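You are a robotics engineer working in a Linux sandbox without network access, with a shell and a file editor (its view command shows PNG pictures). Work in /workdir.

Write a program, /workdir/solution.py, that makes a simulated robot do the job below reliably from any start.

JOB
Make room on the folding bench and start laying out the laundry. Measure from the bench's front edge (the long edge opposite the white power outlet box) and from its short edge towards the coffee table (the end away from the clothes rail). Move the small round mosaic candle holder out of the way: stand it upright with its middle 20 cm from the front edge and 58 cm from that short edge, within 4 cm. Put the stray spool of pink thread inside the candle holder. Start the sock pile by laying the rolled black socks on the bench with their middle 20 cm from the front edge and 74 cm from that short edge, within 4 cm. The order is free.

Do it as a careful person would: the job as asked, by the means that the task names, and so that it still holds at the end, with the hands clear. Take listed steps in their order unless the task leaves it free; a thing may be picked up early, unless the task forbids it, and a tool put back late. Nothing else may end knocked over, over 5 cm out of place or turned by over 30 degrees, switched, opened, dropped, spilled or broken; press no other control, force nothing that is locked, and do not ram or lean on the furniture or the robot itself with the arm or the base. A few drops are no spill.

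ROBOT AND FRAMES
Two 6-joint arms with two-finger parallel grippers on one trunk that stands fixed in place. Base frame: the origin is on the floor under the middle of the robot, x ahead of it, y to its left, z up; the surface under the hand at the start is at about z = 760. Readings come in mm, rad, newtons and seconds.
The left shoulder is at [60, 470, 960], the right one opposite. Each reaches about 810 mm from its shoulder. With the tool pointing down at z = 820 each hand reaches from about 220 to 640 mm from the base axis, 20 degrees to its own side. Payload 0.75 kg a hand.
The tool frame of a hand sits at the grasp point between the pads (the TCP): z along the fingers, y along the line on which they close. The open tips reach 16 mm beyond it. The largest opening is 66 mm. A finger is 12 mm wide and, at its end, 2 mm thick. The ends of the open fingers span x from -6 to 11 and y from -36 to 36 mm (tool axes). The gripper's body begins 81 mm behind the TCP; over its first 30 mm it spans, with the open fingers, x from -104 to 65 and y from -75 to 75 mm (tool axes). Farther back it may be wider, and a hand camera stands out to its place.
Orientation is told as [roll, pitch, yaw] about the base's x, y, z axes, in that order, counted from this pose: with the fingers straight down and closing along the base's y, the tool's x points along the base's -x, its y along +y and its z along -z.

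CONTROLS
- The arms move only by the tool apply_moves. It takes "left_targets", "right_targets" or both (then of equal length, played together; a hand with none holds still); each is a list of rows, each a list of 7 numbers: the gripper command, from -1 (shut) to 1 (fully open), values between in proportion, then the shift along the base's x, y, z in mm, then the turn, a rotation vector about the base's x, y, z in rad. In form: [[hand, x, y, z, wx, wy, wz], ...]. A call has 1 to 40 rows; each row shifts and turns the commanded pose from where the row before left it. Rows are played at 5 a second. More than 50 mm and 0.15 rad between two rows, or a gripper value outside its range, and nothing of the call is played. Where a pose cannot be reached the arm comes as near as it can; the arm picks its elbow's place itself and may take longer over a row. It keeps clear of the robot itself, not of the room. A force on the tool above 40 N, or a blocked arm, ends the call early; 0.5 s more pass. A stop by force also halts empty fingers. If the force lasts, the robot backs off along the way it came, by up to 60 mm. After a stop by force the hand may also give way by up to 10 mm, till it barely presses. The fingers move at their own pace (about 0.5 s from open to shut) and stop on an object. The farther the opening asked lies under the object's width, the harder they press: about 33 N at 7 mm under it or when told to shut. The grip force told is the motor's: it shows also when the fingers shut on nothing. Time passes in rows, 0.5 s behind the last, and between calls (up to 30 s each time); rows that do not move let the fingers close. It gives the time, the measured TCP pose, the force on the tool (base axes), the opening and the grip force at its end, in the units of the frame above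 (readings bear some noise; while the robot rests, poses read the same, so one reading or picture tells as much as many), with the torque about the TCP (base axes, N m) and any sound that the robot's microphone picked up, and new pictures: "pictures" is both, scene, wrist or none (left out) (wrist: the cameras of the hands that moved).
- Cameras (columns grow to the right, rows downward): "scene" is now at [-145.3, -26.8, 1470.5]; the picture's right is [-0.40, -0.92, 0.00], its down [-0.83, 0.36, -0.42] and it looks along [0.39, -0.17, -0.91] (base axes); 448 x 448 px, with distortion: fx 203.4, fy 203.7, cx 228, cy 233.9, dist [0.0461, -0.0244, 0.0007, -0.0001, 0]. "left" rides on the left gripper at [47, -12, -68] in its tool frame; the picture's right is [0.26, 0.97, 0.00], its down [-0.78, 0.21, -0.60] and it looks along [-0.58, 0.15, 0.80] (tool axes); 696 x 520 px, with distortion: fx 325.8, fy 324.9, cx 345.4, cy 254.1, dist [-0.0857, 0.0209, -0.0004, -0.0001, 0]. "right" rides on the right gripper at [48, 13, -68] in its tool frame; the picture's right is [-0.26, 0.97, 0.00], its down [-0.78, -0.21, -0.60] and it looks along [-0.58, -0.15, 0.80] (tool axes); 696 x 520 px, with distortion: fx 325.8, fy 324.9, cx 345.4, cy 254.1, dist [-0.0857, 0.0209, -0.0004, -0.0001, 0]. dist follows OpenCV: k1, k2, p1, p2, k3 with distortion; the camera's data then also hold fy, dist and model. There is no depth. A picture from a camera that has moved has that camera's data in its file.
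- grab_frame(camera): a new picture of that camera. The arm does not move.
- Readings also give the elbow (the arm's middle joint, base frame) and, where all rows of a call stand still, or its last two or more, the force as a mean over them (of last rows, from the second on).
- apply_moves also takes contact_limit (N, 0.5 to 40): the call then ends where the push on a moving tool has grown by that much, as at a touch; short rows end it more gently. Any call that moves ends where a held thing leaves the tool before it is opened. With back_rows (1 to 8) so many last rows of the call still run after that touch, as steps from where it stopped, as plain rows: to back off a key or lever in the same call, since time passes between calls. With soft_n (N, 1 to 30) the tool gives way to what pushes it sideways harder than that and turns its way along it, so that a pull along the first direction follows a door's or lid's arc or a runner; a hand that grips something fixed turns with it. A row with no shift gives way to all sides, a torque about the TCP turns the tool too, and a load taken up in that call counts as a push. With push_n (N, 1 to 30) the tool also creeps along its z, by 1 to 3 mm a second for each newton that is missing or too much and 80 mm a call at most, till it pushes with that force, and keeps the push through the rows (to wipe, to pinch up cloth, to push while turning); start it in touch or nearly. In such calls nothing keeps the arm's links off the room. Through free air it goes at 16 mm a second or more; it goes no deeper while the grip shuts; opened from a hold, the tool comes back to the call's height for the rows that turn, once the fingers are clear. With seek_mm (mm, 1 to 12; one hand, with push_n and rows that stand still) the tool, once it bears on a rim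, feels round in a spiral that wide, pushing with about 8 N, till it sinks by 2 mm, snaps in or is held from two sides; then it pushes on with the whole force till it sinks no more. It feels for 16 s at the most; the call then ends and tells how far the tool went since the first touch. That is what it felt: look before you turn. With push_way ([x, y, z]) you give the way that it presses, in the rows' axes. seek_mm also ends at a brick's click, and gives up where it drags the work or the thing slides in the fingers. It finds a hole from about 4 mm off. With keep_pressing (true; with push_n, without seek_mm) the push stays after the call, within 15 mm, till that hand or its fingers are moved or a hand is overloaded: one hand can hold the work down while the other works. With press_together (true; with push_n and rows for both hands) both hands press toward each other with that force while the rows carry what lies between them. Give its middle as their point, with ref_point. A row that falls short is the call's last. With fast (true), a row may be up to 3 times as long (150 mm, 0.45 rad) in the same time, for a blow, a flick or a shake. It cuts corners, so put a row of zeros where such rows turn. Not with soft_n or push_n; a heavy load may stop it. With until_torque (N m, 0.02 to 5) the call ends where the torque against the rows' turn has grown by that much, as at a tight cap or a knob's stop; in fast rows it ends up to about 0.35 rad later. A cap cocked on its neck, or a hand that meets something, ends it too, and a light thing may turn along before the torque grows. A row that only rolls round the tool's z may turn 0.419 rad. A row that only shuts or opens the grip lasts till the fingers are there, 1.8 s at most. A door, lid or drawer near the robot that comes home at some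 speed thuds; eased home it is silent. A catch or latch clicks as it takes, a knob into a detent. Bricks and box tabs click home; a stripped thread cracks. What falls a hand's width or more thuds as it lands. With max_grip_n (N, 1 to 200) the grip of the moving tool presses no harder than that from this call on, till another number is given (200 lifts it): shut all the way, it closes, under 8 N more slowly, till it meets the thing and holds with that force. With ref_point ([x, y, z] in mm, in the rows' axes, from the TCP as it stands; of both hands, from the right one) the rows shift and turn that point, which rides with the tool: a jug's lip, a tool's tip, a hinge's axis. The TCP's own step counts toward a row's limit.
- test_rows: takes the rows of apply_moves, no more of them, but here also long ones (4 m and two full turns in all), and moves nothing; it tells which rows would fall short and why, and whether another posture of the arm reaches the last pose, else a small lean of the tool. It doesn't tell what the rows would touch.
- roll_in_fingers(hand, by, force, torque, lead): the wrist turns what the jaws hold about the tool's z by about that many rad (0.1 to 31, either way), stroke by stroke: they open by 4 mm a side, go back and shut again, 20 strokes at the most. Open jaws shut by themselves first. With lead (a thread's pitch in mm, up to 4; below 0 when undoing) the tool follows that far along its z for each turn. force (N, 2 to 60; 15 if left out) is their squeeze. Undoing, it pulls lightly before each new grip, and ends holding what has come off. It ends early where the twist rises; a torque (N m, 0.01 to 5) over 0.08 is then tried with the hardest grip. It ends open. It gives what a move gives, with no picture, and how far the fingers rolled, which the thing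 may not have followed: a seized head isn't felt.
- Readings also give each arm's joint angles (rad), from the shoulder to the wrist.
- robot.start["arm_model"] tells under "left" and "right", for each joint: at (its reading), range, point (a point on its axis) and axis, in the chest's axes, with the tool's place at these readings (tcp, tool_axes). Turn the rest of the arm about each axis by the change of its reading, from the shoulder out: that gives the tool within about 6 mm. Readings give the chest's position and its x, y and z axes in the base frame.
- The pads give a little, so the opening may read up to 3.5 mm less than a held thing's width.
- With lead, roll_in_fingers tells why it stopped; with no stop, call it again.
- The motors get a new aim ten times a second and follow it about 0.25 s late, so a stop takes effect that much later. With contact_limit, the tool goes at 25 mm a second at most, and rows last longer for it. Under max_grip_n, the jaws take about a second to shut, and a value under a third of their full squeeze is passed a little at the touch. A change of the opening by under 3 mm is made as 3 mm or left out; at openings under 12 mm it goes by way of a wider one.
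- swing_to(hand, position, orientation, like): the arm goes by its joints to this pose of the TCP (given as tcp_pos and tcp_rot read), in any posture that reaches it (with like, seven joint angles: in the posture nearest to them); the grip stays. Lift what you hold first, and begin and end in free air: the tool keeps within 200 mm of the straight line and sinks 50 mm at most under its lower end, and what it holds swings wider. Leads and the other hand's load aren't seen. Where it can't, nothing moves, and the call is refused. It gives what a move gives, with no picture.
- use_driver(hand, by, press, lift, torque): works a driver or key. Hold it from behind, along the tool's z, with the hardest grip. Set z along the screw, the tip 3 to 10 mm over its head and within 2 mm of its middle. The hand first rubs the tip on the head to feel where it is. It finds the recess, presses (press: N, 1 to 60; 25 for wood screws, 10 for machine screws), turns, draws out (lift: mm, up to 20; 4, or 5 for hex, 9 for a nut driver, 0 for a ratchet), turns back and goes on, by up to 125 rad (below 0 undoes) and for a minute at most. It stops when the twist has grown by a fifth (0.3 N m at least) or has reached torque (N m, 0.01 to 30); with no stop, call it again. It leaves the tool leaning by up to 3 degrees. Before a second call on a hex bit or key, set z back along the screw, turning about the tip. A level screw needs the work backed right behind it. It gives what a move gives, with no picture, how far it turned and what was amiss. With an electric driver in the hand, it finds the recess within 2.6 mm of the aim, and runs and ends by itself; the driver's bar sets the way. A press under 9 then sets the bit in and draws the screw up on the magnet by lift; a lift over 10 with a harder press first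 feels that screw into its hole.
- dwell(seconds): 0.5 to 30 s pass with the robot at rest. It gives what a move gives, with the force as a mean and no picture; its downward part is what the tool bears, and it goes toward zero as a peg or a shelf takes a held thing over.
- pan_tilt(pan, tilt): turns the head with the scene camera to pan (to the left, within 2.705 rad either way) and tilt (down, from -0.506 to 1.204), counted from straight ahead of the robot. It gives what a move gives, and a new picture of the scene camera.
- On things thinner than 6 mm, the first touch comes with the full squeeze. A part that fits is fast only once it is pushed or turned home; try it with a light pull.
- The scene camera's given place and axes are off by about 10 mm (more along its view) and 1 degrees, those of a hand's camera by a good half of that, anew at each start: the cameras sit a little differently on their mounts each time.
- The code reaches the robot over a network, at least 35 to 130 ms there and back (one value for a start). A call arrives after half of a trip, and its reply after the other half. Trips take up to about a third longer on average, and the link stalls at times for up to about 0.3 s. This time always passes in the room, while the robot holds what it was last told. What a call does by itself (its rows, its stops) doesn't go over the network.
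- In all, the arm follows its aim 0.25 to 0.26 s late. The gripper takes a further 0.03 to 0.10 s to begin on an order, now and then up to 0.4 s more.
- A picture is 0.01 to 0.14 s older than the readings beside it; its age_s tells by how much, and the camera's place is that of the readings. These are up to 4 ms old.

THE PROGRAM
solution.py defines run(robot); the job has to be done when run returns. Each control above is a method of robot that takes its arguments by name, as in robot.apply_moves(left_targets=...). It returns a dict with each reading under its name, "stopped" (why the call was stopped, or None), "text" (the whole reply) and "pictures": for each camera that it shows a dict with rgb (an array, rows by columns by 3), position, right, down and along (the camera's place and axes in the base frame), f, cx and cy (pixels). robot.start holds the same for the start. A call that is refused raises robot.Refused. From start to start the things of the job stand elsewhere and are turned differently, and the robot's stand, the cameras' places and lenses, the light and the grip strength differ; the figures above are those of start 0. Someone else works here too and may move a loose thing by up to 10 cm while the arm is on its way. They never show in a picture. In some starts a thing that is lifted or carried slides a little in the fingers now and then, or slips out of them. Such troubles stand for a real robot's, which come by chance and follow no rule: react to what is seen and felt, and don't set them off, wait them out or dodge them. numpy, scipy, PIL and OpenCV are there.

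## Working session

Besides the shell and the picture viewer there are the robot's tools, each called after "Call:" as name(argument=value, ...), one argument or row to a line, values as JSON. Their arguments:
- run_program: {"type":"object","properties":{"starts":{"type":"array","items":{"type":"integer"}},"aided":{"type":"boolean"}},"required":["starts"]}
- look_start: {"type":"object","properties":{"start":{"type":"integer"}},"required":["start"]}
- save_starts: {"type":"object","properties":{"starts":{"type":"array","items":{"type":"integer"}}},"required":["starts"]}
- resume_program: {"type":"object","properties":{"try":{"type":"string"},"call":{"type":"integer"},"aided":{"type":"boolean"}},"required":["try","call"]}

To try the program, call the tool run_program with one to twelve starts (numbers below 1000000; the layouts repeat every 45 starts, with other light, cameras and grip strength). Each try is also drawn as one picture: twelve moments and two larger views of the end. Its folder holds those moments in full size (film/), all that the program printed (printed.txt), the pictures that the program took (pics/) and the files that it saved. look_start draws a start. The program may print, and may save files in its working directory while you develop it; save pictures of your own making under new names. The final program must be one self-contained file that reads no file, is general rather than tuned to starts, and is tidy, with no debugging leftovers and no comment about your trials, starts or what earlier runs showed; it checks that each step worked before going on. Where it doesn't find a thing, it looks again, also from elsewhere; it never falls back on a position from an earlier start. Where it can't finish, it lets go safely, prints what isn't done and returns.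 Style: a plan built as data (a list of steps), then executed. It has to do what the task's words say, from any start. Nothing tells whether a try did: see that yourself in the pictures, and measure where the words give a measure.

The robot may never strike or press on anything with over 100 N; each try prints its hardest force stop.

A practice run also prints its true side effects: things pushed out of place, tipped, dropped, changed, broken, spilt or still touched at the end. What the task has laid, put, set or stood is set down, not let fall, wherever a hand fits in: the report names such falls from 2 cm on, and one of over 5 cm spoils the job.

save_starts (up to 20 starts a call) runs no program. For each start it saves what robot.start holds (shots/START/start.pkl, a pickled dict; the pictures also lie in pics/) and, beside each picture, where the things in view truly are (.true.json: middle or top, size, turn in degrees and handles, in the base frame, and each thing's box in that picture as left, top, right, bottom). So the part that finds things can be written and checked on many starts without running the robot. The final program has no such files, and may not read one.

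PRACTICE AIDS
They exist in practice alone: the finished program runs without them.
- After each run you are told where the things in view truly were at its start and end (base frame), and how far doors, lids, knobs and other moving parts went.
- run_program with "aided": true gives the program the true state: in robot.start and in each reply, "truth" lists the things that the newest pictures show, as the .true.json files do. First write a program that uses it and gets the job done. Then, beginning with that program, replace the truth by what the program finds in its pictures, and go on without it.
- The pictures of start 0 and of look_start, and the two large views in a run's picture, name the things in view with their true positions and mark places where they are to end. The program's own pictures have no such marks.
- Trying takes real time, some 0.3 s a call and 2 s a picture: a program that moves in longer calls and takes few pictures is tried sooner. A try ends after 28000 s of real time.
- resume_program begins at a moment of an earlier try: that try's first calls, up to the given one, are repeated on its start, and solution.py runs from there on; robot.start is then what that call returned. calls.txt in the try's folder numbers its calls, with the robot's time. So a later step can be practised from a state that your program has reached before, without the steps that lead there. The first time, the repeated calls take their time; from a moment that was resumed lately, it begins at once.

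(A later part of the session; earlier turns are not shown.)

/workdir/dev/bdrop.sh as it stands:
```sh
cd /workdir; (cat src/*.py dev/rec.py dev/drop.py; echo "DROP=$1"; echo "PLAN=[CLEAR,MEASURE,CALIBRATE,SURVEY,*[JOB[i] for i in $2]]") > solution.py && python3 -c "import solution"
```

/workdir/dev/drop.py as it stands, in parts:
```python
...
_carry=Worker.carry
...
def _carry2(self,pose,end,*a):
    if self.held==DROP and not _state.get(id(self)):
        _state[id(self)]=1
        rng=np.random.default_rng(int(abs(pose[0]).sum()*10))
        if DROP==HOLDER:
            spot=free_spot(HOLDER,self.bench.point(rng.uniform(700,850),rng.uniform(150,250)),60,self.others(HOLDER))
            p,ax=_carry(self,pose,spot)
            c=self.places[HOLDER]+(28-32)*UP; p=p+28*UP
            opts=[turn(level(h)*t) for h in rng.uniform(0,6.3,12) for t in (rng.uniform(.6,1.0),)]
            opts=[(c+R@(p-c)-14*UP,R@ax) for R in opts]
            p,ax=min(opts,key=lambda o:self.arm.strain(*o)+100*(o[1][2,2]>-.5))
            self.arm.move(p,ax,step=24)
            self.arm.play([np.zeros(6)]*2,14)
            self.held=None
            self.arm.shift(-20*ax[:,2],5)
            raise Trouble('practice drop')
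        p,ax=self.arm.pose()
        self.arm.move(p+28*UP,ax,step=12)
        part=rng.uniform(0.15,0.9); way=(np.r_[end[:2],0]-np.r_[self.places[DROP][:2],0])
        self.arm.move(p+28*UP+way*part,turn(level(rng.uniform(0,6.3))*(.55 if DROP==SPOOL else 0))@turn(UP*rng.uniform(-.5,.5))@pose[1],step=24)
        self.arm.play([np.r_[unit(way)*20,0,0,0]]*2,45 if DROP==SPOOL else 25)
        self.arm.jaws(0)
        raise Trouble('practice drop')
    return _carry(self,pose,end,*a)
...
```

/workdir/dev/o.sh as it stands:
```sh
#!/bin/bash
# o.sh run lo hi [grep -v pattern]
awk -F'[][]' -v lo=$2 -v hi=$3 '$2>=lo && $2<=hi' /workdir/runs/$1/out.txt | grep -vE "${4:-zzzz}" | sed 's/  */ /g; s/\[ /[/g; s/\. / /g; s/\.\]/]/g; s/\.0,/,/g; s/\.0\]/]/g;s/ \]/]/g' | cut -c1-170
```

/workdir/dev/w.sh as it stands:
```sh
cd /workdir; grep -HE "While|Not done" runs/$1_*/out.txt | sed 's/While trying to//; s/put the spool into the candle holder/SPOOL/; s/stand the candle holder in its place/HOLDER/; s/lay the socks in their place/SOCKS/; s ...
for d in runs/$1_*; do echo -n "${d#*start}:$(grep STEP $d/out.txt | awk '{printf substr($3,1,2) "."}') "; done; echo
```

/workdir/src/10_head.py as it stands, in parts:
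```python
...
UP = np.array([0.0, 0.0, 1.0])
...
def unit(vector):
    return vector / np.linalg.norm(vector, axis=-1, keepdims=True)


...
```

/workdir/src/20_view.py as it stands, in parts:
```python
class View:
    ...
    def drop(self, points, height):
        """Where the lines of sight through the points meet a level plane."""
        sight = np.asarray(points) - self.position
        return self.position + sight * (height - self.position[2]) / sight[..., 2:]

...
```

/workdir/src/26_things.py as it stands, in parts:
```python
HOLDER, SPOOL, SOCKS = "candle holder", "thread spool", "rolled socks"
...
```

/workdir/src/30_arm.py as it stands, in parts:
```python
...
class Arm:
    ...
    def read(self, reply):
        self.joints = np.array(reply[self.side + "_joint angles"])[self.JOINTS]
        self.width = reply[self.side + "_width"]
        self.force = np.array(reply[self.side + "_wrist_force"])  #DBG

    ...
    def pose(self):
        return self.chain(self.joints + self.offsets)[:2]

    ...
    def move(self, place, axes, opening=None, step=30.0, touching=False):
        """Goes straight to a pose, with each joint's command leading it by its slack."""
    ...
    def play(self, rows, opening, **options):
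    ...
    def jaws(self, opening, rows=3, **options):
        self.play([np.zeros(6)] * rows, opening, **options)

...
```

Call:
run_program(
  starts=[90,93,94,95,96,97,99,100,102,103,105,106],
)

```text
start 90: the program ran to its end; ended at 184 s after 126 calls; force stops 0; side effects: none; picture: runs/025_start90/film.png
truly, at the start (base frame, mm): mosaic candle holder middle [562.0, 15.0, 794.0], turned -37.0 degrees; front of the bench top [318.0, -177.0, 760.0], turned -135.0 degrees; thread spool middle [486.0, -204.0, 781.0], turned -32.0 degrees; rolled socks middle [304.0, -130.0, 781.0]; washcloth middle [443.0, -426.0, 766.0], its own corners [[452.0, -259.0, 763.0], [277.0, -497.0, 763.0], [311.0, -464.0, 769.0], [544.0, -292.0, 763.0]], 59% lying open
truly, at the end (base frame, mm): mosaic candle holder middle [307.0, -281.0, 794.0], turned -98.0 degrees; front of the bench top [318.0, -177.0, 760.0], turned -135.0 degrees; thread spool middle [308.0, -280.0, 786.0], turned -32.0 degrees; rolled socks middle [424.0, -172.0, 781.0]; washcloth middle [443.0, -426.0, 766.0], its own corners [[452.0, -259.0, 763.0], [277.0, -497.0, 763.0], [311.0, -464.0, 769.0], [544.0, -292.0, 763.0]], 59% lying open

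start 93: the program ran to its end; ended at 121 s after 90 calls; force stops 0; side effects: none; picture: runs/025_start93/film.png
truly, at the start (base frame, mm): mosaic candle holder middle [418.0, -168.0, 794.0], turned 132.0 degrees; front of the bench top [247.0, -247.0, 760.0], turned -135.0 degrees; thread spool middle [517.0, -152.0, 781.0], turned 20.0 degrees; rolled socks middle [234.0, -201.0, 781.0]; washcloth middle [372.0, -497.0, 766.0], its own corners [[381.0, -330.0, 763.0], [207.0, -568.0, 763.0], [240.0, -535.0, 769.0], [474.0, -363.0, 763.0]], 59% lying open
truly, at the end (base frame, mm): mosaic candle holder middle [244.0, -361.0, 794.0], turned 90.0 degrees; front of the bench top [247.0, -247.0, 760.0], turned -135.0 degrees; thread spool middle [245.0, -360.0, 786.0], turned 20.0 degrees; rolled socks middle [356.0, -246.0, 781.0]; washcloth middle [372.0, -497.0, 766.0], its own corners [[381.0, -330.0, 763.0], [207.0, -568.0, 763.0], [240.0, -535.0, 769.0], [474.0, -363.0, 763.0]], 59% lying open

start 94: the program ran to its end; ended at 142 s after 97 calls; force stops 0; side effects: none; picture: runs/025_start94/film.png
truly, at the start (base frame, mm): mosaic candle holder middle [436.0, 2.0, 794.0], turned 16.0 degrees; front of the bench top [247.0, -247.0, 760.0], turned -135.0 degrees; thread spool middle [536.0, -158.0, 781.0], turned 84.0 degrees; rolled socks middle [234.0, -201.0, 781.0]; washcloth middle [372.0, -497.0, 766.0], its own corners [[381.0, -330.0, 763.0], [207.0, -568.0, 763.0], [240.0, -535.0, 769.0], [474.0, -363.0, 763.0]], 59% lying open
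truly, at the end (base frame, mm): mosaic candle holder middle [250.0, -353.0, 794.0], turned -70.0 degrees; front of the bench top [247.0, -247.0, 760.0], turned -135.0 degrees; thread spool middle [250.0, -352.0, 780.0], turned 81.0 degrees; rolled socks middle [358.0, -240.0, 781.0]; washcloth middle [372.0, -497.0, 766.0], its own corners [[381.0, -330.0, 763.0], [207.0, -568.0, 763.0], [240.0, -535.0, 769.0], [474.0, -363.0, 763.0]], 59% lying open

start 95: the program ran to its end; ended at 122 s after 91 calls; force stops 0; side effects: none; picture: runs/025_start95/film.png
truly, at the start (base frame, mm): mosaic candle holder middle [419.0, -172.0, 794.0], turned 106.0 degrees; front of the bench top [318.0, -177.0, 760.0], turned -135.0 degrees; thread spool middle [522.0, -205.0, 781.0], turned -133.0 degrees; rolled socks middle [304.0, -130.0, 781.0]; washcloth middle [443.0, -426.0, 766.0], its own corners [[452.0, -259.0, 763.0], [277.0, -497.0, 763.0], [311.0, -464.0, 769.0], [544.0, -292.0, 763.0]], 59% lying open
truly, at the end (base frame, mm): mosaic candle holder middle [313.0, -284.0, 794.0], turned 95.0 degrees; front of the bench top [318.0, -177.0, 760.0], turned -135.0 degrees; thread spool middle [311.0, -284.0, 786.0], turned -142.0 degrees; rolled socks middle [427.0, -170.0, 781.0]; washcloth middle [443.0, -426.0, 766.0], its own corners [[452.0, -259.0, 763.0], [277.0, -497.0, 763.0], [311.0, -464.0, 769.0], [544.0, -292.0, 763.0]], 59% lying open

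start 96: the program ran to its end; ended at 129 s after 92 calls; force stops 0; side effects: none; picture: runs/025_start96/film.png
truly, at the start (base frame, mm): mosaic candle holder middle [433.0, -123.0, 794.0], turned 70.0 degrees; front of the bench top [318.0, -177.0, 760.0], turned -135.0 degrees; thread spool middle [552.0, -165.0, 781.0], turned -106.0 degrees; rolled socks middle [304.0, -130.0, 781.0]; washcloth middle [443.0, -426.0, 766.0], its own corners [[452.0, -259.0, 763.0], [277.0, -497.0, 763.0], [311.0, -464.0, 769.0], [544.0, -292.0, 763.0]], 59% lying open
truly, at the end (base frame, mm): mosaic candle holder middle [306.0, -286.0, 794.0], turned 50.0 degrees; front of the bench top [318.0, -177.0, 760.0], turned -135.0 degrees; thread spool middle [306.0, -286.0, 780.0], turned -53.0 degrees; rolled socks middle [422.0, -177.0, 781.0]; washcloth middle [443.0, -426.0, 766.0], its own corners [[452.0, -259.0, 763.0], [277.0, -497.0, 763.0], [311.0, -464.0, 769.0], [544.0, -292.0, 763.0]], 59% lying open

start 97: the program ran to its end; ended at 125 s after 92 calls; force stops 0; side effects: none; picture: runs/025_start97/film.png
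truly, at the start (base frame, mm): mosaic candle holder middle [515.0, -86.0, 794.0], turned 8.0 degrees; front of the bench top [389.0, -177.0, 760.0], turned -135.0 degrees; thread spool middle [636.0, -149.0, 781.0], turned 20.0 degrees; rolled socks middle [375.0, -130.0, 781.0]
truly, at the end (base frame, mm): mosaic candle holder middle [391.0, -281.0, 794.0], turned 37.0 degrees; front of the bench top [389.0, -177.0, 760.0], turned -135.0 degrees; thread spool middle [390.0, -282.0, 786.0], turned -23.0 degrees; rolled socks middle [500.0, -165.0, 781.0]; washcloth middle [513.0, -426.0, 766.0], its own corners [[523.0, -259.0, 763.0], [348.0, -497.0, 763.0], [382.0, -464.0, 769.0], [615.0, -292.0, 763.0]], 59% lying open

start 99: the program ran to its end; ended at 129 s after 94 calls; force stops 0; side effects: none; picture: runs/025_start99/film.png
truly, at the start (base frame, mm): mosaic candle holder middle [366.0, -117.0, 794.0], turned 162.0 degrees; front of the bench top [283.0, -212.0, 760.0], turned -135.0 degrees; thread spool middle [611.0, -99.0, 781.0], turned -101.0 degrees; rolled socks middle [269.0, -166.0, 781.0]; washcloth middle [407.0, -461.0, 766.0], its own corners [[417.0, -295.0, 763.0], [242.0, -533.0, 763.0], [276.0, -499.0, 769.0], [509.0, -327.0, 763.0]], 59% lying open
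truly, at the end (base frame, mm): mosaic candle holder middle [284.0, -320.0, 794.0], turned 138.0 degrees; front of the bench top [283.0, -212.0, 760.0], turned -135.0 degrees; thread spool middle [287.0, -320.0, 786.0], turned -44.0 degrees; rolled socks middle [396.0, -202.0, 781.0]; washcloth middle [407.0, -461.0, 766.0], its own corners [[417.0, -295.0, 763.0], [242.0, -533.0, 763.0], [276.0, -499.0, 769.0], [509.0, -327.0, 763.0]], 59% lying open

start 100: the program ran to its end; ended at 128 s after 93 calls; force stops 0; side effects: none; picture: runs/025_start100/film.png
truly, at the start (base frame, mm): mosaic candle holder middle [426.0, -2.0, 794.0], turned -145.0 degrees; front of the bench top [283.0, -212.0, 760.0], turned -135.0 degrees; thread spool middle [547.0, -150.0, 781.0], turned 33.0 degrees; rolled socks middle [269.0, -166.0, 781.0]; washcloth middle [407.0, -461.0, 766.0], its own corners [[416.0, -295.0, 763.0], [242.0, -533.0, 763.0], [276.0, -499.0, 769.0], [509.0, -328.0, 763.0]], 59% lying open
truly, at the end (base frame, mm): mosaic candle holder middle [277.0, -316.0, 794.0], turned 163.0 degrees; front of the bench top [283.0, -212.0, 760.0], turned -135.0 degrees; thread spool middle [277.0, -314.0, 786.0], turned -18.0 degrees; rolled socks middle [396.0, -206.0, 781.0]; washcloth middle [407.0, -461.0, 766.0], its own corners [[416.0, -295.0, 763.0], [242.0, -533.0, 763.0], [276.0, -499.0, 769.0], [509.0, -328.0, 763.0]], 59% lying open

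start 102: the program ran to its end; ended at 127 s after 92 calls; force stops 0; side effects: none; picture: runs/025_start102/film.png
truly, at the start (base frame, mm): mosaic candle holder middle [383.0, -103.0, 794.0], turned 74.0 degrees; front of the bench top [318.0, -177.0, 760.0], turned -135.0 degrees; thread spool middle [548.0, -180.0, 781.0], turned 55.0 degrees; rolled socks middle [304.0, -130.0, 781.0]; washcloth middle [443.0, -426.0, 766.0], its own corners [[452.0, -259.0, 763.0], [277.0, -497.0, 763.0], [311.0, -464.0, 769.0], [544.0, -292.0, 763.0]], 59% lying open
truly, at the end (base frame, mm): mosaic candle holder middle [310.0, -283.0, 794.0], turned 58.0 degrees; front of the bench top [318.0, -177.0, 760.0], turned -135.0 degrees; thread spool middle [311.0, -284.0, 786.0], turned 55.0 degrees; rolled socks middle [429.0, -173.0, 781.0]; washcloth middle [443.0, -426.0, 766.0], its own corners [[452.0, -259.0, 763.0], [277.0, -497.0, 763.0], [311.0, -464.0, 769.0], [544.0, -292.0, 763.0]], 59% lying open

start 103: the program ran to its end; ended at 126 s after 90 calls; force stops 0; side effects: none; picture: runs/025_start103/film.png
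truly, at the start (base frame, mm): mosaic candle holder middle [409.0, -127.0, 794.0], turned -128.0 degrees; front of the bench top [354.0, -212.0, 760.0], turned -135.0 degrees; thread spool middle [589.0, -176.0, 781.0], turned 179.0 degrees; rolled socks middle [340.0, -166.0, 781.0]; washcloth middle [478.0, -461.0, 766.0], its own corners [[487.0, -295.0, 763.0], [313.0, -533.0, 763.0], [346.0, -499.0, 769.0], [580.0, -328.0, 763.0]], 59% lying open
truly, at the end (base frame, mm): mosaic candle holder middle [362.0, -319.0, 794.0], turned -158.0 degrees; front of the bench top [354.0, -212.0, 760.0], turned -135.0 degrees; thread spool middle [365.0, -320.0, 786.0], turned -156.0 degrees; rolled socks middle [470.0, -207.0, 781.0]; washcloth middle [478.0, -461.0, 766.0], its own corners [[487.0, -295.0, 763.0], [313.0, -533.0, 763.0], [346.0, -499.0, 769.0], [580.0, -328.0, 763.0]], 59% lying open

start 105: the program ran to its end; ended at 126 s after 91 calls; force stops 0; side effects: none; picture: runs/025_start105/film.png
truly, at the start (base frame, mm): mosaic candle holder middle [422.0, -131.0, 794.0], turned -169.0 degrees; front of the bench top [318.0, -177.0, 760.0], turned -135.0 degrees; thread spool middle [539.0, -157.0, 781.0], turned 66.0 degrees; rolled socks middle [304.0, -130.0, 781.0]; washcloth middle [443.0, -426.0, 766.0], its own corners [[452.0, -259.0, 763.0], [277.0, -497.0, 763.0], [311.0, -464.0, 769.0], [544.0, -292.0, 763.0]], 59% lying open
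truly, at the end (base frame, mm): mosaic candle holder middle [316.0, -280.0, 794.0], turned 175.0 degrees; front of the bench top [318.0, -177.0, 760.0], turned -135.0 degrees; thread spool middle [318.0, -279.0, 786.0], turned 64.0 degrees; rolled socks middle [431.0, -169.0, 781.0]; washcloth middle [443.0, -426.0, 766.0], its own corners [[452.0, -259.0, 763.0], [277.0, -497.0, 763.0], [311.0, -464.0, 769.0], [544.0, -292.0, 763.0]], 59% lying open

start 106: the program ran to its end; ended at 122 s after 90 calls; force stops 0; side effects: none; picture: runs/025_start106/film.png
truly, at the start (base frame, mm): mosaic candle holder middle [392.0, -36.0, 794.0], turned -125.0 degrees; front of the bench top [318.0, -177.0, 760.0], turned -135.0 degrees; thread spool middle [494.0, -182.0, 781.0], turned 53.0 degrees; rolled socks middle [304.0, -130.0, 781.0]; washcloth middle [443.0, -426.0, 766.0], its own corners [[452.0, -259.0, 763.0], [277.0, -497.0, 763.0], [311.0, -464.0, 769.0], [544.0, -292.0, 763.0]], 59% lying open
truly, at the end (base frame, mm): mosaic candle holder middle [313.0, -279.0, 794.0], turned -152.0 degrees; front of the bench top [318.0, -177.0, 760.0], turned -135.0 degrees; thread spool middle [312.0, -280.0, 786.0], turned 52.0 degrees; rolled socks middle [429.0, -167.0, 781.0]; washcloth middle [443.0, -426.0, 766.0], its own corners [[452.0, -259.0, 763.0], [277.0, -497.0, 763.0], [311.0, -464.0, 769.0], [544.0, -292.0, 763.0]], 59% lying open
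```

```bash
cd /workdir; sh dev/w.sh 025; grep -h OFF runs/025_*/out.txt | awk '{printf $NF " "}'; echo; bash dev/o.sh 025_start90 9 70 "hull|SNAP|note|edge|move|easiest"; grep -H "left the tool\|not in the fingers" runs/0*/out.txt | cut -c6-150 | tail -30
```

```text
start90:[19]  HOLDER: the candle holder is no longer where it was
start94:[39]  SPOOL: the thread spool is no longer where it was
all done: 12
100:ta.me.ca.se.st.pu.la.ta. 102:ta.me.ca.se.st.pu.la.ta. 103:ta.me.ca.st.pu.la.ta. 105:ta.me.ca.se.st.pu.la.ta. 106:ta.me.ca.se.st.pu.la.ta. 90:ta.me.ca.se.st.st.st.pu.la.ta. 93:ta.me.ca.st.pu.la.ta. 94:ta.me.ca.st.pu.pu.la.ta. 95:ta.me.ca.se.st.pu.la.ta. 96:ta.me.ca.se.st.pu.la.ta. 97:ta.me.ca.se.st.pu.la.ta. 99:ta.me.ca.se.st.pu.la.ta. 
2.7 2.2 4.9 1.9 3.1 2.0 4.4 1.3 4.3 3.7 5.4 3.2 4.1 3.0 1.3 3.8 1.6 2.2 1.4 2.1 2.3 2.7 2.0 3.4 0.9 3.1 3.1 4.2 2.2 3.0 3.3 3.5 0.4 2.5 1.3 3.6 2.2 2.2 1.5 3.6 2.1 1.7 2.8 1.8 5.3 1.6 5.0 2.5 
[10] seen ('candle holder', ([545., -3., 828]), None)
[10] STEP stand the candle holder in its place
[12] seen ('candle holder', ([574., 21., 828]), None)
[15] seen ('candle holder', ([558., 10., 828]), None)
[17] seen ('thread spool', ([491., -208., 801]), None) ('candle holder', ([560., 19., 828]), None)
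[19] seen ('thread spool', ([488., -201., 801]), None)
[19] While trying to stand the candle holder in its place: the candle holder is no longer where it was
[20] STEP stand the candle holder in its place
[22] seen ('candle holder', ([641., 83., 828]), None)
[25] seen ('candle holder', ([621., 79., 828]), None)
[27] seen ('candle holder', ([621., 79., 828]), None)
[29] seen ('candle holder', ([621., 80., 828]), None)
[30] GRASP
[31] route [546.12 48.6 828] 28.0
[46] STEP stand the candle holder in its place
[48] seen ('candle holder', ([488., 17., 828]), None)
[50] seen ('candle holder', ([485., 16., 828]), None)
[52] seen ('candle holder', ([484., 14., 828]), None)
[53] GRASP
[54] route [382.73 -229.73 828] 28.0
012_start20/out.txt:[23] While trying to stand the candle holder in its place: stopped in row 7 (right hand): the held thing left the tool; the c
012_start22/out.txt:[21] While trying to stand the candle holder in its place: stopped in row 5 (right hand): the held thing left the tool; the c
012_start30/out.txt:[57] While trying to put the spool into the candle holder: stopped in row 7 (right hand): the held thing left the tool; the c
014_start30/out.txt:[61] While trying to put the spool into the candle holder: stopped in row 5 (right hand): the held thing left the tool; the c
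017_start13/out.txt:[75] While trying to put the spool into the candle holder: the thread spool is not in the fingers
020_start58/out.txt:[20] While trying to stand the candle holder in its place: stopped in row 5 (right hand): the held thing left the tool; the c
024_start90/out.txt:[25] While trying to stand the candle holder in its place: stopped in row 4 (left hand): the held thing left the tool; the co
024_start90/out.txt:[67] While trying to put the spool into the candle holder: stopped in row 5 (right hand): the held thing left the tool; the c
```

```bash
cd /workdir && python3 - <<'E'
s=open('dev/drop.py').read()
i=s.index("        p,ax=self.arm.pose()\n        self.arm.move(p+28*UP,ax,step=12)")
j=s.index("        self.arm.jaws(0)")
s=s[:i]+'''        p,ax=_carry(self,pose,end)
        mouth=self.places[HOLDER]; hold=p-self.places[SPOOL]
        a=np.r_[p[:2],(mouth+hold)[2]+61]; b=mouth+hold+61*UP-42*ax[:,1]
        self.arm.move(a,ax,step=20)
        self.arm.move(a+(b-a)*rng.uniform(0,.7),ax,step=20)
        self.arm.play([np.r_[unit(b-a)*16,0,0,0]]*2,36)
'''+s[j:]
open('dev/drop.py','w').write(s)
E
sh dev/bdrop.sh SPOOL "(0,1,0)"
```

```text
(no output)
```

Call:
run_program(
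  starts=[107,109,110,112,113,116,117,118,119,120,121,122],
  aided=true,
)

```text
start 107: the program ran to its end; ended at 111 s after 98 calls; force stops 0; side effects: none; picture: runs/026_start107/film.png
truly, at the start (base frame, mm): mosaic candle holder middle [491.0, -56.0, 794.0], turned -137.0 degrees; front of the bench top [248.0, -247.0, 760.0], turned -135.0 degrees; thread spool middle [561.0, -114.0, 781.0], turned -8.0 degrees; rolled socks middle [234.0, -201.0, 781.0]; washcloth middle [372.0, -497.0, 766.0], its own corners [[381.0, -330.0, 763.0], [207.0, -568.0, 763.0], [240.0, -535.0, 769.0], [474.0, -363.0, 763.0]], 59% lying open
truly, at the end (base frame, mm): mosaic candle holder middle [248.0, -352.0, 794.0], turned -98.0 degrees; front of the bench top [248.0, -247.0, 760.0], turned -135.0 degrees; thread spool middle [247.0, -350.0, 786.0], turned 44.0 degrees; rolled socks middle [234.0, -201.0, 781.0]; washcloth middle [372.0, -497.0, 766.0], its own corners [[381.0, -330.0, 763.0], [207.0, -568.0, 763.0], [240.0, -535.0, 769.0], [474.0, -363.0, 763.0]], 59% lying open

start 109: the program ran to its end; ended at 112 s after 96 calls; force stops 0; side effects: none; picture: runs/026_start109/film.png
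truly, at the start (base frame, mm): mosaic candle holder middle [453.0, -71.0, 794.0], turned 93.0 degrees; front of the bench top [318.0, -177.0, 760.0], turned -135.0 degrees; thread spool middle [553.0, -163.0, 781.0], turned 177.0 degrees; rolled socks middle [304.0, -130.0, 781.0]; washcloth middle [443.0, -426.0, 766.0], its own corners [[452.0, -259.0, 763.0], [277.0, -497.0, 763.0], [311.0, -464.0, 769.0], [544.0, -292.0, 763.0]], 59% lying open
truly, at the end (base frame, mm): mosaic candle holder middle [313.0, -283.0, 794.0], turned 120.0 degrees; front of the bench top [318.0, -177.0, 760.0], turned -135.0 degrees; thread spool middle [311.0, -283.0, 786.0], turned -35.0 degrees; rolled socks middle [304.0, -130.0, 781.0]; washcloth middle [443.0, -426.0, 766.0], its own corners [[452.0, -259.0, 763.0], [277.0, -497.0, 763.0], [311.0, -464.0, 769.0], [544.0, -292.0, 763.0]], 59% lying open

start 110: the program ran to its end; ended at 110 s after 97 calls; force stops 0; side effects: none; picture: runs/026_start110/film.png
truly, at the start (base frame, mm): mosaic candle holder middle [391.0, -1.0, 794.0], turned -92.0 degrees; front of the bench top [318.0, -177.0, 760.0], turned -135.0 degrees; thread spool middle [553.0, -168.0, 781.0], turned -114.0 degrees; rolled socks middle [304.0, -130.0, 781.0]; washcloth middle [443.0, -426.0, 766.0], its own corners [[452.0, -259.0, 763.0], [277.0, -497.0, 763.0], [311.0, -464.0, 769.0], [544.0, -292.0, 763.0]], 59% lying open
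truly, at the end (base frame, mm): mosaic candle holder middle [306.0, -282.0, 794.0], turned -145.0 degrees; front of the bench top [318.0, -177.0, 760.0], turned -135.0 degrees; thread spool middle [306.0, -283.0, 786.0], turned -163.0 degrees; rolled socks middle [304.0, -130.0, 781.0]; washcloth middle [443.0, -426.0, 766.0], its own corners [[452.0, -259.0, 763.0], [277.0, -497.0, 763.0], [311.0, -464.0, 769.0], [544.0, -292.0, 763.0]], 59% lying open

start 112: the program ran to its end; ended at 156 s after 125 calls; force stops 0; side effects: none; picture: runs/026_start112/film.png
truly, at the start (base frame, mm): mosaic candle holder middle [320.0, -83.0, 794.0], turned -82.0 degrees; front of the bench top [247.0, -247.0, 760.0], turned -135.0 degrees; thread spool middle [523.0, -144.0, 781.0], turned -76.0 degrees; rolled socks middle [234.0, -201.0, 781.0]; washcloth middle [372.0, -497.0, 766.0], its own corners [[381.0, -330.0, 763.0], [207.0, -568.0, 763.0], [240.0, -535.0, 769.0], [474.0, -363.0, 763.0]], 59% lying open
truly, at the end (base frame, mm): mosaic candle holder middle [248.0, -350.0, 794.0], turned -91.0 degrees; front of the bench top [247.0, -247.0, 760.0], turned -135.0 degrees; thread spool middle [247.0, -351.0, 786.0], turned -74.0 degrees; rolled socks middle [234.0, -201.0, 781.0]; washcloth middle [372.0, -495.0, 766.0], its own corners [[376.0, -320.0, 763.0], [207.0, -564.0, 763.0], [241.0, -531.0, 769.0], [475.0, -362.0, 763.0]], 59% lying open

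start 113: the program ran to its end; ended at 176 s after 139 calls; force stops 0; side effects: none; picture: runs/026_start113/film.png
truly, at the start (base frame, mm): mosaic candle holder middle [384.0, -138.0, 794.0], turned 65.0 degrees; front of the bench top [318.0, -247.0, 760.0], turned -135.0 degrees; thread spool middle [571.0, -188.0, 781.0], turned 16.0 degrees; rolled socks middle [305.0, -201.0, 781.0]; washcloth middle [443.0, -497.0, 766.0], its own corners [[452.0, -330.0, 763.0], [277.0, -568.0, 763.0], [311.0, -535.0, 769.0], [544.0, -363.0, 763.0]], 59% lying open
truly, at the end (base frame, mm): mosaic candle holder middle [306.0, -365.0, 794.0], turned 70.0 degrees; front of the bench top [318.0, -247.0, 760.0], turned -135.0 degrees; thread spool middle [306.0, -366.0, 786.0], turned -29.0 degrees; rolled socks middle [305.0, -201.0, 781.0]; washcloth middle [443.0, -497.0, 766.0], its own corners [[452.0, -330.0, 763.0], [277.0, -568.0, 763.0], [311.0, -535.0, 769.0], [544.0, -363.0, 763.0]], 59% lying open

start 116: the program ran to its end; ended at 140 s after 123 calls; force stops 0; side effects: none; picture: runs/026_start116/film.png
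truly, at the start (base frame, mm): mosaic candle holder middle [498.0, -102.0, 794.0], turned -92.0 degrees; front of the bench top [247.0, -247.0, 760.0], turned -135.0 degrees; thread spool middle [414.0, -254.0, 781.0], turned -139.0 degrees; rolled socks middle [234.0, -201.0, 781.0]; washcloth middle [372.0, -497.0, 766.0], its own corners [[381.0, -330.0, 763.0], [207.0, -568.0, 763.0], [240.0, -535.0, 769.0], [474.0, -363.0, 763.0]], 59% lying open
truly, at the end (base frame, mm): mosaic candle holder middle [243.0, -347.0, 794.0], turned -166.0 degrees; front of the bench top [247.0, -247.0, 760.0], turned -135.0 degrees; thread spool middle [238.0, -348.0, 786.0], turned -46.0 degrees; rolled socks middle [234.0, -201.0, 781.0]; washcloth middle [376.0, -481.0, 766.0], its own corners [[378.0, -314.0, 763.0], [214.0, -559.0, 763.0], [247.0, -524.0, 769.0], [471.0, -346.0, 763.0]], 58% lying open

start 117: the program ran to its end; ended at 167 s after 136 calls; force stops 0; side effects: none; picture: runs/026_start117/film.png
truly, at the start (base frame, mm): mosaic candle holder middle [495.0, 4.0, 794.0], turned 137.0 degrees; front of the bench top [354.0, -141.0, 760.0], turned -135.0 degrees; thread spool middle [526.0, -146.0, 781.0], turned -50.0 degrees; rolled socks middle [340.0, -95.0, 781.0]; washcloth middle [478.0, -391.0, 766.0], its own corners [[487.0, -224.0, 763.0], [313.0, -462.0, 763.0], [346.0, -429.0, 769.0], [580.0, -257.0, 763.0]], 59% lying open
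truly, at the end (base frame, mm): mosaic candle holder middle [357.0, -246.0, 794.0], turned 81.0 degrees; front of the bench top [354.0, -141.0, 760.0], turned -135.0 degrees; thread spool middle [354.0, -248.0, 786.0], turned -1.0 degrees; rolled socks middle [340.0, -95.0, 781.0]; washcloth middle [478.0, -391.0, 766.0], its own corners [[487.0, -224.0, 763.0], [313.0, -462.0, 763.0], [346.0, -429.0, 769.0], [580.0, -257.0, 763.0]], 59% lying open

start 118: the program ran to its end; ended at 149 s after 127 calls; force stops 0; side effects: none; picture: runs/026_start118/film.png
truly, at the start (base frame, mm): mosaic candle holder middle [514.0, 32.0, 794.0], turned 168.0 degrees; front of the bench top [354.0, -212.0, 760.0], turned -135.0 degrees; thread spool middle [584.0, -173.0, 781.0], turned -92.0 degrees; rolled socks middle [340.0, -166.0, 781.0]; washcloth middle [478.0, -461.0, 766.0], its own corners [[487.0, -295.0, 763.0], [313.0, -533.0, 763.0], [346.0, -499.0, 769.0], [580.0, -328.0, 763.0]], 59% lying open
truly, at the end (base frame, mm): mosaic candle holder middle [354.0, -320.0, 794.0], turned 77.0 degrees; front of the bench top [354.0, -212.0, 760.0], turned -135.0 degrees; thread spool middle [357.0, -319.0, 786.0], turned -91.0 degrees; rolled socks middle [340.0, -166.0, 781.0]; washcloth middle [478.0, -462.0, 766.0], its own corners [[487.0, -295.0, 763.0], [313.0, -532.0, 763.0], [347.0, -499.0, 769.0], [580.0, -329.0, 763.0]], 59% lying open

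start 119: the program ran to its end; ended at 156 s after 128 calls; force stops 0; side effects: none; picture: runs/026_start119/film.png
truly, at the start (base frame, mm): mosaic candle holder middle [511.0, -2.0, 794.0], turned 81.0 degrees; front of the bench top [283.0, -212.0, 760.0], turned -135.0 degrees; thread spool middle [477.0, -205.0, 781.0], turned -101.0 degrees; rolled socks middle [269.0, -166.0, 781.0]; washcloth middle [407.0, -461.0, 766.0], its own corners [[417.0, -295.0, 763.0], [242.0, -533.0, 763.0], [276.0, -499.0, 769.0], [509.0, -327.0, 763.0]], 59% lying open
truly, at the end (base frame, mm): mosaic candle holder middle [276.0, -316.0, 794.0], turned 27.0 degrees; front of the bench top [283.0, -212.0, 760.0], turned -135.0 degrees; thread spool middle [271.0, -320.0, 786.0], turned 179.0 degrees; rolled socks middle [269.0, -166.0, 781.0]; washcloth middle [407.0, -461.0, 766.0], its own corners [[417.0, -293.0, 763.0], [242.0, -533.0, 763.0], [276.0, -499.0, 769.0], [509.0, -328.0, 763.0]], 58% lying open

start 120: the program ran to its end; ended at 168 s after 132 calls; force stops 0; side effects: none; picture: runs/026_start120/film.png
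truly, at the start (base frame, mm): mosaic candle holder middle [452.0, 88.0, 794.0], turned 72.0 degrees; front of the bench top [318.0, -177.0, 760.0], turned -135.0 degrees; thread spool middle [560.0, -132.0, 781.0], turned -103.0 degrees; rolled socks middle [304.0, -130.0, 781.0]; washcloth middle [443.0, -426.0, 766.0], its own corners [[452.0, -259.0, 763.0], [277.0, -497.0, 763.0], [311.0, -464.0, 769.0], [544.0, -292.0, 763.0]], 59% lying open
truly, at the end (base frame, mm): mosaic candle holder middle [321.0, -280.0, 794.0], turned 121.0 degrees; front of the bench top [318.0, -177.0, 760.0], turned -135.0 degrees; thread spool middle [321.0, -283.0, 786.0], turned -3.0 degrees; rolled socks middle [304.0, -130.0, 781.0]; washcloth middle [443.0, -426.0, 766.0], its own corners [[452.0, -259.0, 763.0], [277.0, -497.0, 763.0], [311.0, -464.0, 769.0], [544.0, -292.0, 763.0]], 59% lying open

start 121: the program ran to its end; ended at 173 s after 147 calls; force stops 0; side effects: none; picture: runs/026_start121/film.png
truly, at the start (base frame, mm): mosaic candle holder middle [421.0, 42.0, 794.0], turned -23.0 degrees; front of the bench top [283.0, -212.0, 760.0], turned -135.0 degrees; thread spool middle [561.0, -158.0, 781.0], turned -17.0 degrees; rolled socks middle [269.0, -166.0, 781.0]; washcloth middle [407.0, -461.0, 766.0], its own corners [[416.0, -295.0, 763.0], [242.0, -533.0, 763.0], [276.0, -499.0, 769.0], [509.0, -328.0, 763.0]], 59% lying open
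truly, at the end (base frame, mm): mosaic candle holder middle [284.0, -313.0, 794.0], turned 20.0 degrees; front of the bench top [283.0, -212.0, 760.0], turned -135.0 degrees; thread spool middle [285.0, -313.0, 786.0], turned 71.0 degrees; rolled socks middle [261.0, -164.0, 781.0]; washcloth middle [407.0, -461.0, 766.0], its own corners [[416.0, -295.0, 763.0], [242.0, -533.0, 763.0], [276.0, -499.0, 769.0], [509.0, -328.0, 763.0]], 59% lying open

start 122: the program ran to its end; ended at 167 s after 137 calls; force stops 0; side effects: none; picture: runs/026_start122/film.png
truly, at the start (base frame, mm): mosaic candle holder middle [458.0, -62.0, 794.0], turned 120.0 degrees; front of the bench top [318.0, -177.0, 760.0], turned -135.0 degrees; thread spool middle [503.0, -202.0, 781.0], turned -73.0 degrees; rolled socks middle [304.0, -130.0, 781.0]; washcloth middle [443.0, -426.0, 766.0], its own corners [[452.0, -259.0, 763.0], [277.0, -497.0, 763.0], [311.0, -464.0, 769.0], [544.0, -292.0, 763.0]], 59% lying open
truly, at the end (base frame, mm): mosaic candle holder middle [309.0, -283.0, 794.0], turned 180.0 degrees; front of the bench top [318.0, -177.0, 760.0], turned -135.0 degrees; thread spool middle [309.0, -283.0, 786.0], turned -145.0 degrees; rolled socks middle [304.0, -130.0, 781.0]; washcloth middle [443.0, -426.0, 766.0], its own corners [[451.0, -258.0, 763.0], [277.0, -497.0, 763.0], [311.0, -463.0, 769.0], [544.0, -292.0, 763.0]], 59% lying open
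```

```bash
cd /workdir && sh dev/w.sh 026 | grep -v "practice drop"; grep -h "SNAP mishap" runs/026_*/out.txt | cut -c1-125; bash dev/o.sh 026_start116 60 105 "hull|note|edge|easiest|move"
```

```text
start113:[52]  SPOOL: the thread spool is no longer where it was
start117:[47]  SPOOL: the thread spool is no longer where it was
start119:[14]  HOLDER: the candle holder is no longer where it was
start121:[110]  SPOOL: the thread spool is no longer where it was
start122:[19]  HOLDER: the candle holder is no longer where it was
all done: 12
107:ta.me.ca.se.st.pu.pu. 109:ta.me.ca.se.st.pu.pu. 110:ta.me.ca.se.st.pu.pu. 112:ta.me.ca.st.pu.pu.pu. 113:ta.me.ca.se.st.pu.pu.pu.pu. 116:ta.me.ca.st.pu.pu.pu. 117:ta.me.ca.se.st.pu.pu.pu.pu. 118:ta.me.ca.st.pu.pu.pu. 119:ta.me.ca.se.st.st.pu.pu.pu. 120:ta.me.ca.se.st.pu.pu.pu. 121:ta.me.ca.se.st.pu.pu.pu.pu. 122:ta.me.ca.se.st.st.pu.pu.pu. 
[62] SNAP mishap w 0.0 tcp [ 277. -355.  900.] ([248.0, -352.0, 794.0], 0) ([297.0, -299.0, 781.0], 0) ([234.0, -201.0, 781.0
[60] SNAP mishap w 0.0 tcp [ 320. -321.  899.] ([313.0, -283.0, 794.0], 0) ([391.0, -316.0, 781.0], 180) ([304.0, -130.0, 781
[61] SNAP mishap w 0.0 tcp [ 341. -293.  902.] ([306.0, -282.0, 794.0], 0) ([398.0, -269.0, 781.0], 0) ([304.0, -130.0, 781.0
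[60] SNAP mishap w 0.0 tcp [ 290. -350.  904.] ([248.0, -350.0, 794.0], 0) ([393.0, -317.0, 774.0], 90) ([234.0, -201.0, 781.
[74] SNAP mishap w 0.0 tcp [ 375. -348.  908.] ([306.0, -365.0, 794.0], 0) ([343.0, -431.0, 774.0], 90) ([305.0, -201.0, 781.
[60] SNAP mishap w 0.0 tcp [ 274. -382.  900.] ([243.0, -347.0, 794.0], 0) ([416.0, -376.0, 779.0], 90) ([234.0, -201.0, 781.
[69] SNAP mishap w 0.0 tcp [ 390. -237.  902.] ([357.0, -246.0, 794.0], 0) ([414.0, -191.0, 774.0], 90) ([340.0, -95.0, 781.0
[61] SNAP mishap w 0.0 tcp [ 356. -359.  901.] ([354.0, -320.0, 794.0], 0) ([511.0, -429.0, 783.0], 89) ([340.0, -166.0, 781.
[65] SNAP mishap w 0.0 tcp [ 318. -337.  902.] ([276.0, -316.0, 794.0], 0) ([395.0, -314.0, 776.0], 83) ([269.0, -166.0, 781.
[62] SNAP mishap w 0.0 tcp [ 367. -276.  903.] ([321.0, -280.0, 794.0], 0) ([397.0, -216.0, 774.0], 90) ([304.0, -130.0, 781.
[62] SNAP mishap w 0.0 tcp [ 316. -324.  900.] ([284.0, -313.0, 794.0], 0) ([333.0, -169.0, 774.0], 90) ([269.0, -166.0, 781.
[71] SNAP mishap w 0.0 tcp [ 347. -307.  899.] ([309.0, -283.0, 794.0], 0) ([448.0, -275.0, 776.0], 84) ([304.0, -130.0, 781.
[60] SNAP mishap w 0.0 tcp [274 -382 900] ([243, -347, 794], 0) ([416, -376, 779], 90) ([234, -201, 781], None)
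[62] seen ('candle holder', ([244., -351., 828]), ([1., -4]))
[62] STEP put the spool into the candle holder
[64] seen ('candle holder', ([244., -351., 828]), ([1., -4])) ('rolled socks', ([235., -213., 783]), ([1., -12])) ('thread spool', ([425., -381., 774]), ([9., -5]), ([0.9
[67] GRASP
[68] SNAP at grip w 66.0 tcp [433 -383 779] ([243, -347, 794], 0) ([416, -376, 779], 90) ([234, -201, 781], None)
[69] route [394.38 -269.87 774.1] 28.0
[71] SNAP lifted w 24.2 tcp [429 -382 810] ([243, -347, 794], 0) ([408, -373, 812], 87) ([234, -201, 781], None)
[74] SNAP carried w 24.2 tcp [367 -158 812] ([243, -347, 794], 0) ([351, -147, 801], 44) ([234, -201, 781], None)
[82] SNAP down w 23.9 tcp [363 -156 801] ([243, -347, 794], 0) ([359, -148, 783], 10) ([234, -201, 781], None)
[84] SNAP open w 43.9 tcp [363 -156 801] ([243, -347, 794], 0) ([362, -143, 781], 0) ([234, -201, 781], None)
[86] SNAP backed w 43.9 tcp [348 -151 810] ([243, -347, 794], 0) ([360, -144, 781], 0) ([234, -201, 781], None)
[89] seen ('candle holder', ([244., -352., 828]), ([1., -5]))
[89] STEP put the spool into the candle holder
[91] seen ('thread spool', ([363., -150., 801]), ([3., -6]))
[93] seen ('thread spool', ([363., -149., 801]), ([3., -5]))
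[95] seen ('thread spool', ([362., -148., 801]), ([2., -4]))
[96] GRASP
[97] SNAP at grip w 48.1 tcp [366 -145 811] ([243, -347, 794], 0) ([360, -144, 781], 0) ([234, -201, 781], None)
[98] in hand [4.36 0.2 9.57]
[98] route [308.59 -261.39 801] 28.0
[100] SNAP lifted w 26.5 tcp [364 -146 837] ([243, -347, 794], 0) ([358, -145, 808], 0) ([234, -201, 781], None)
[103] SNAP carried w 26.5 tcp [288 -276 838] ([243, -347, 794], 0) ([283, -274, 808], 0) ([234, -201, 781], None)
```

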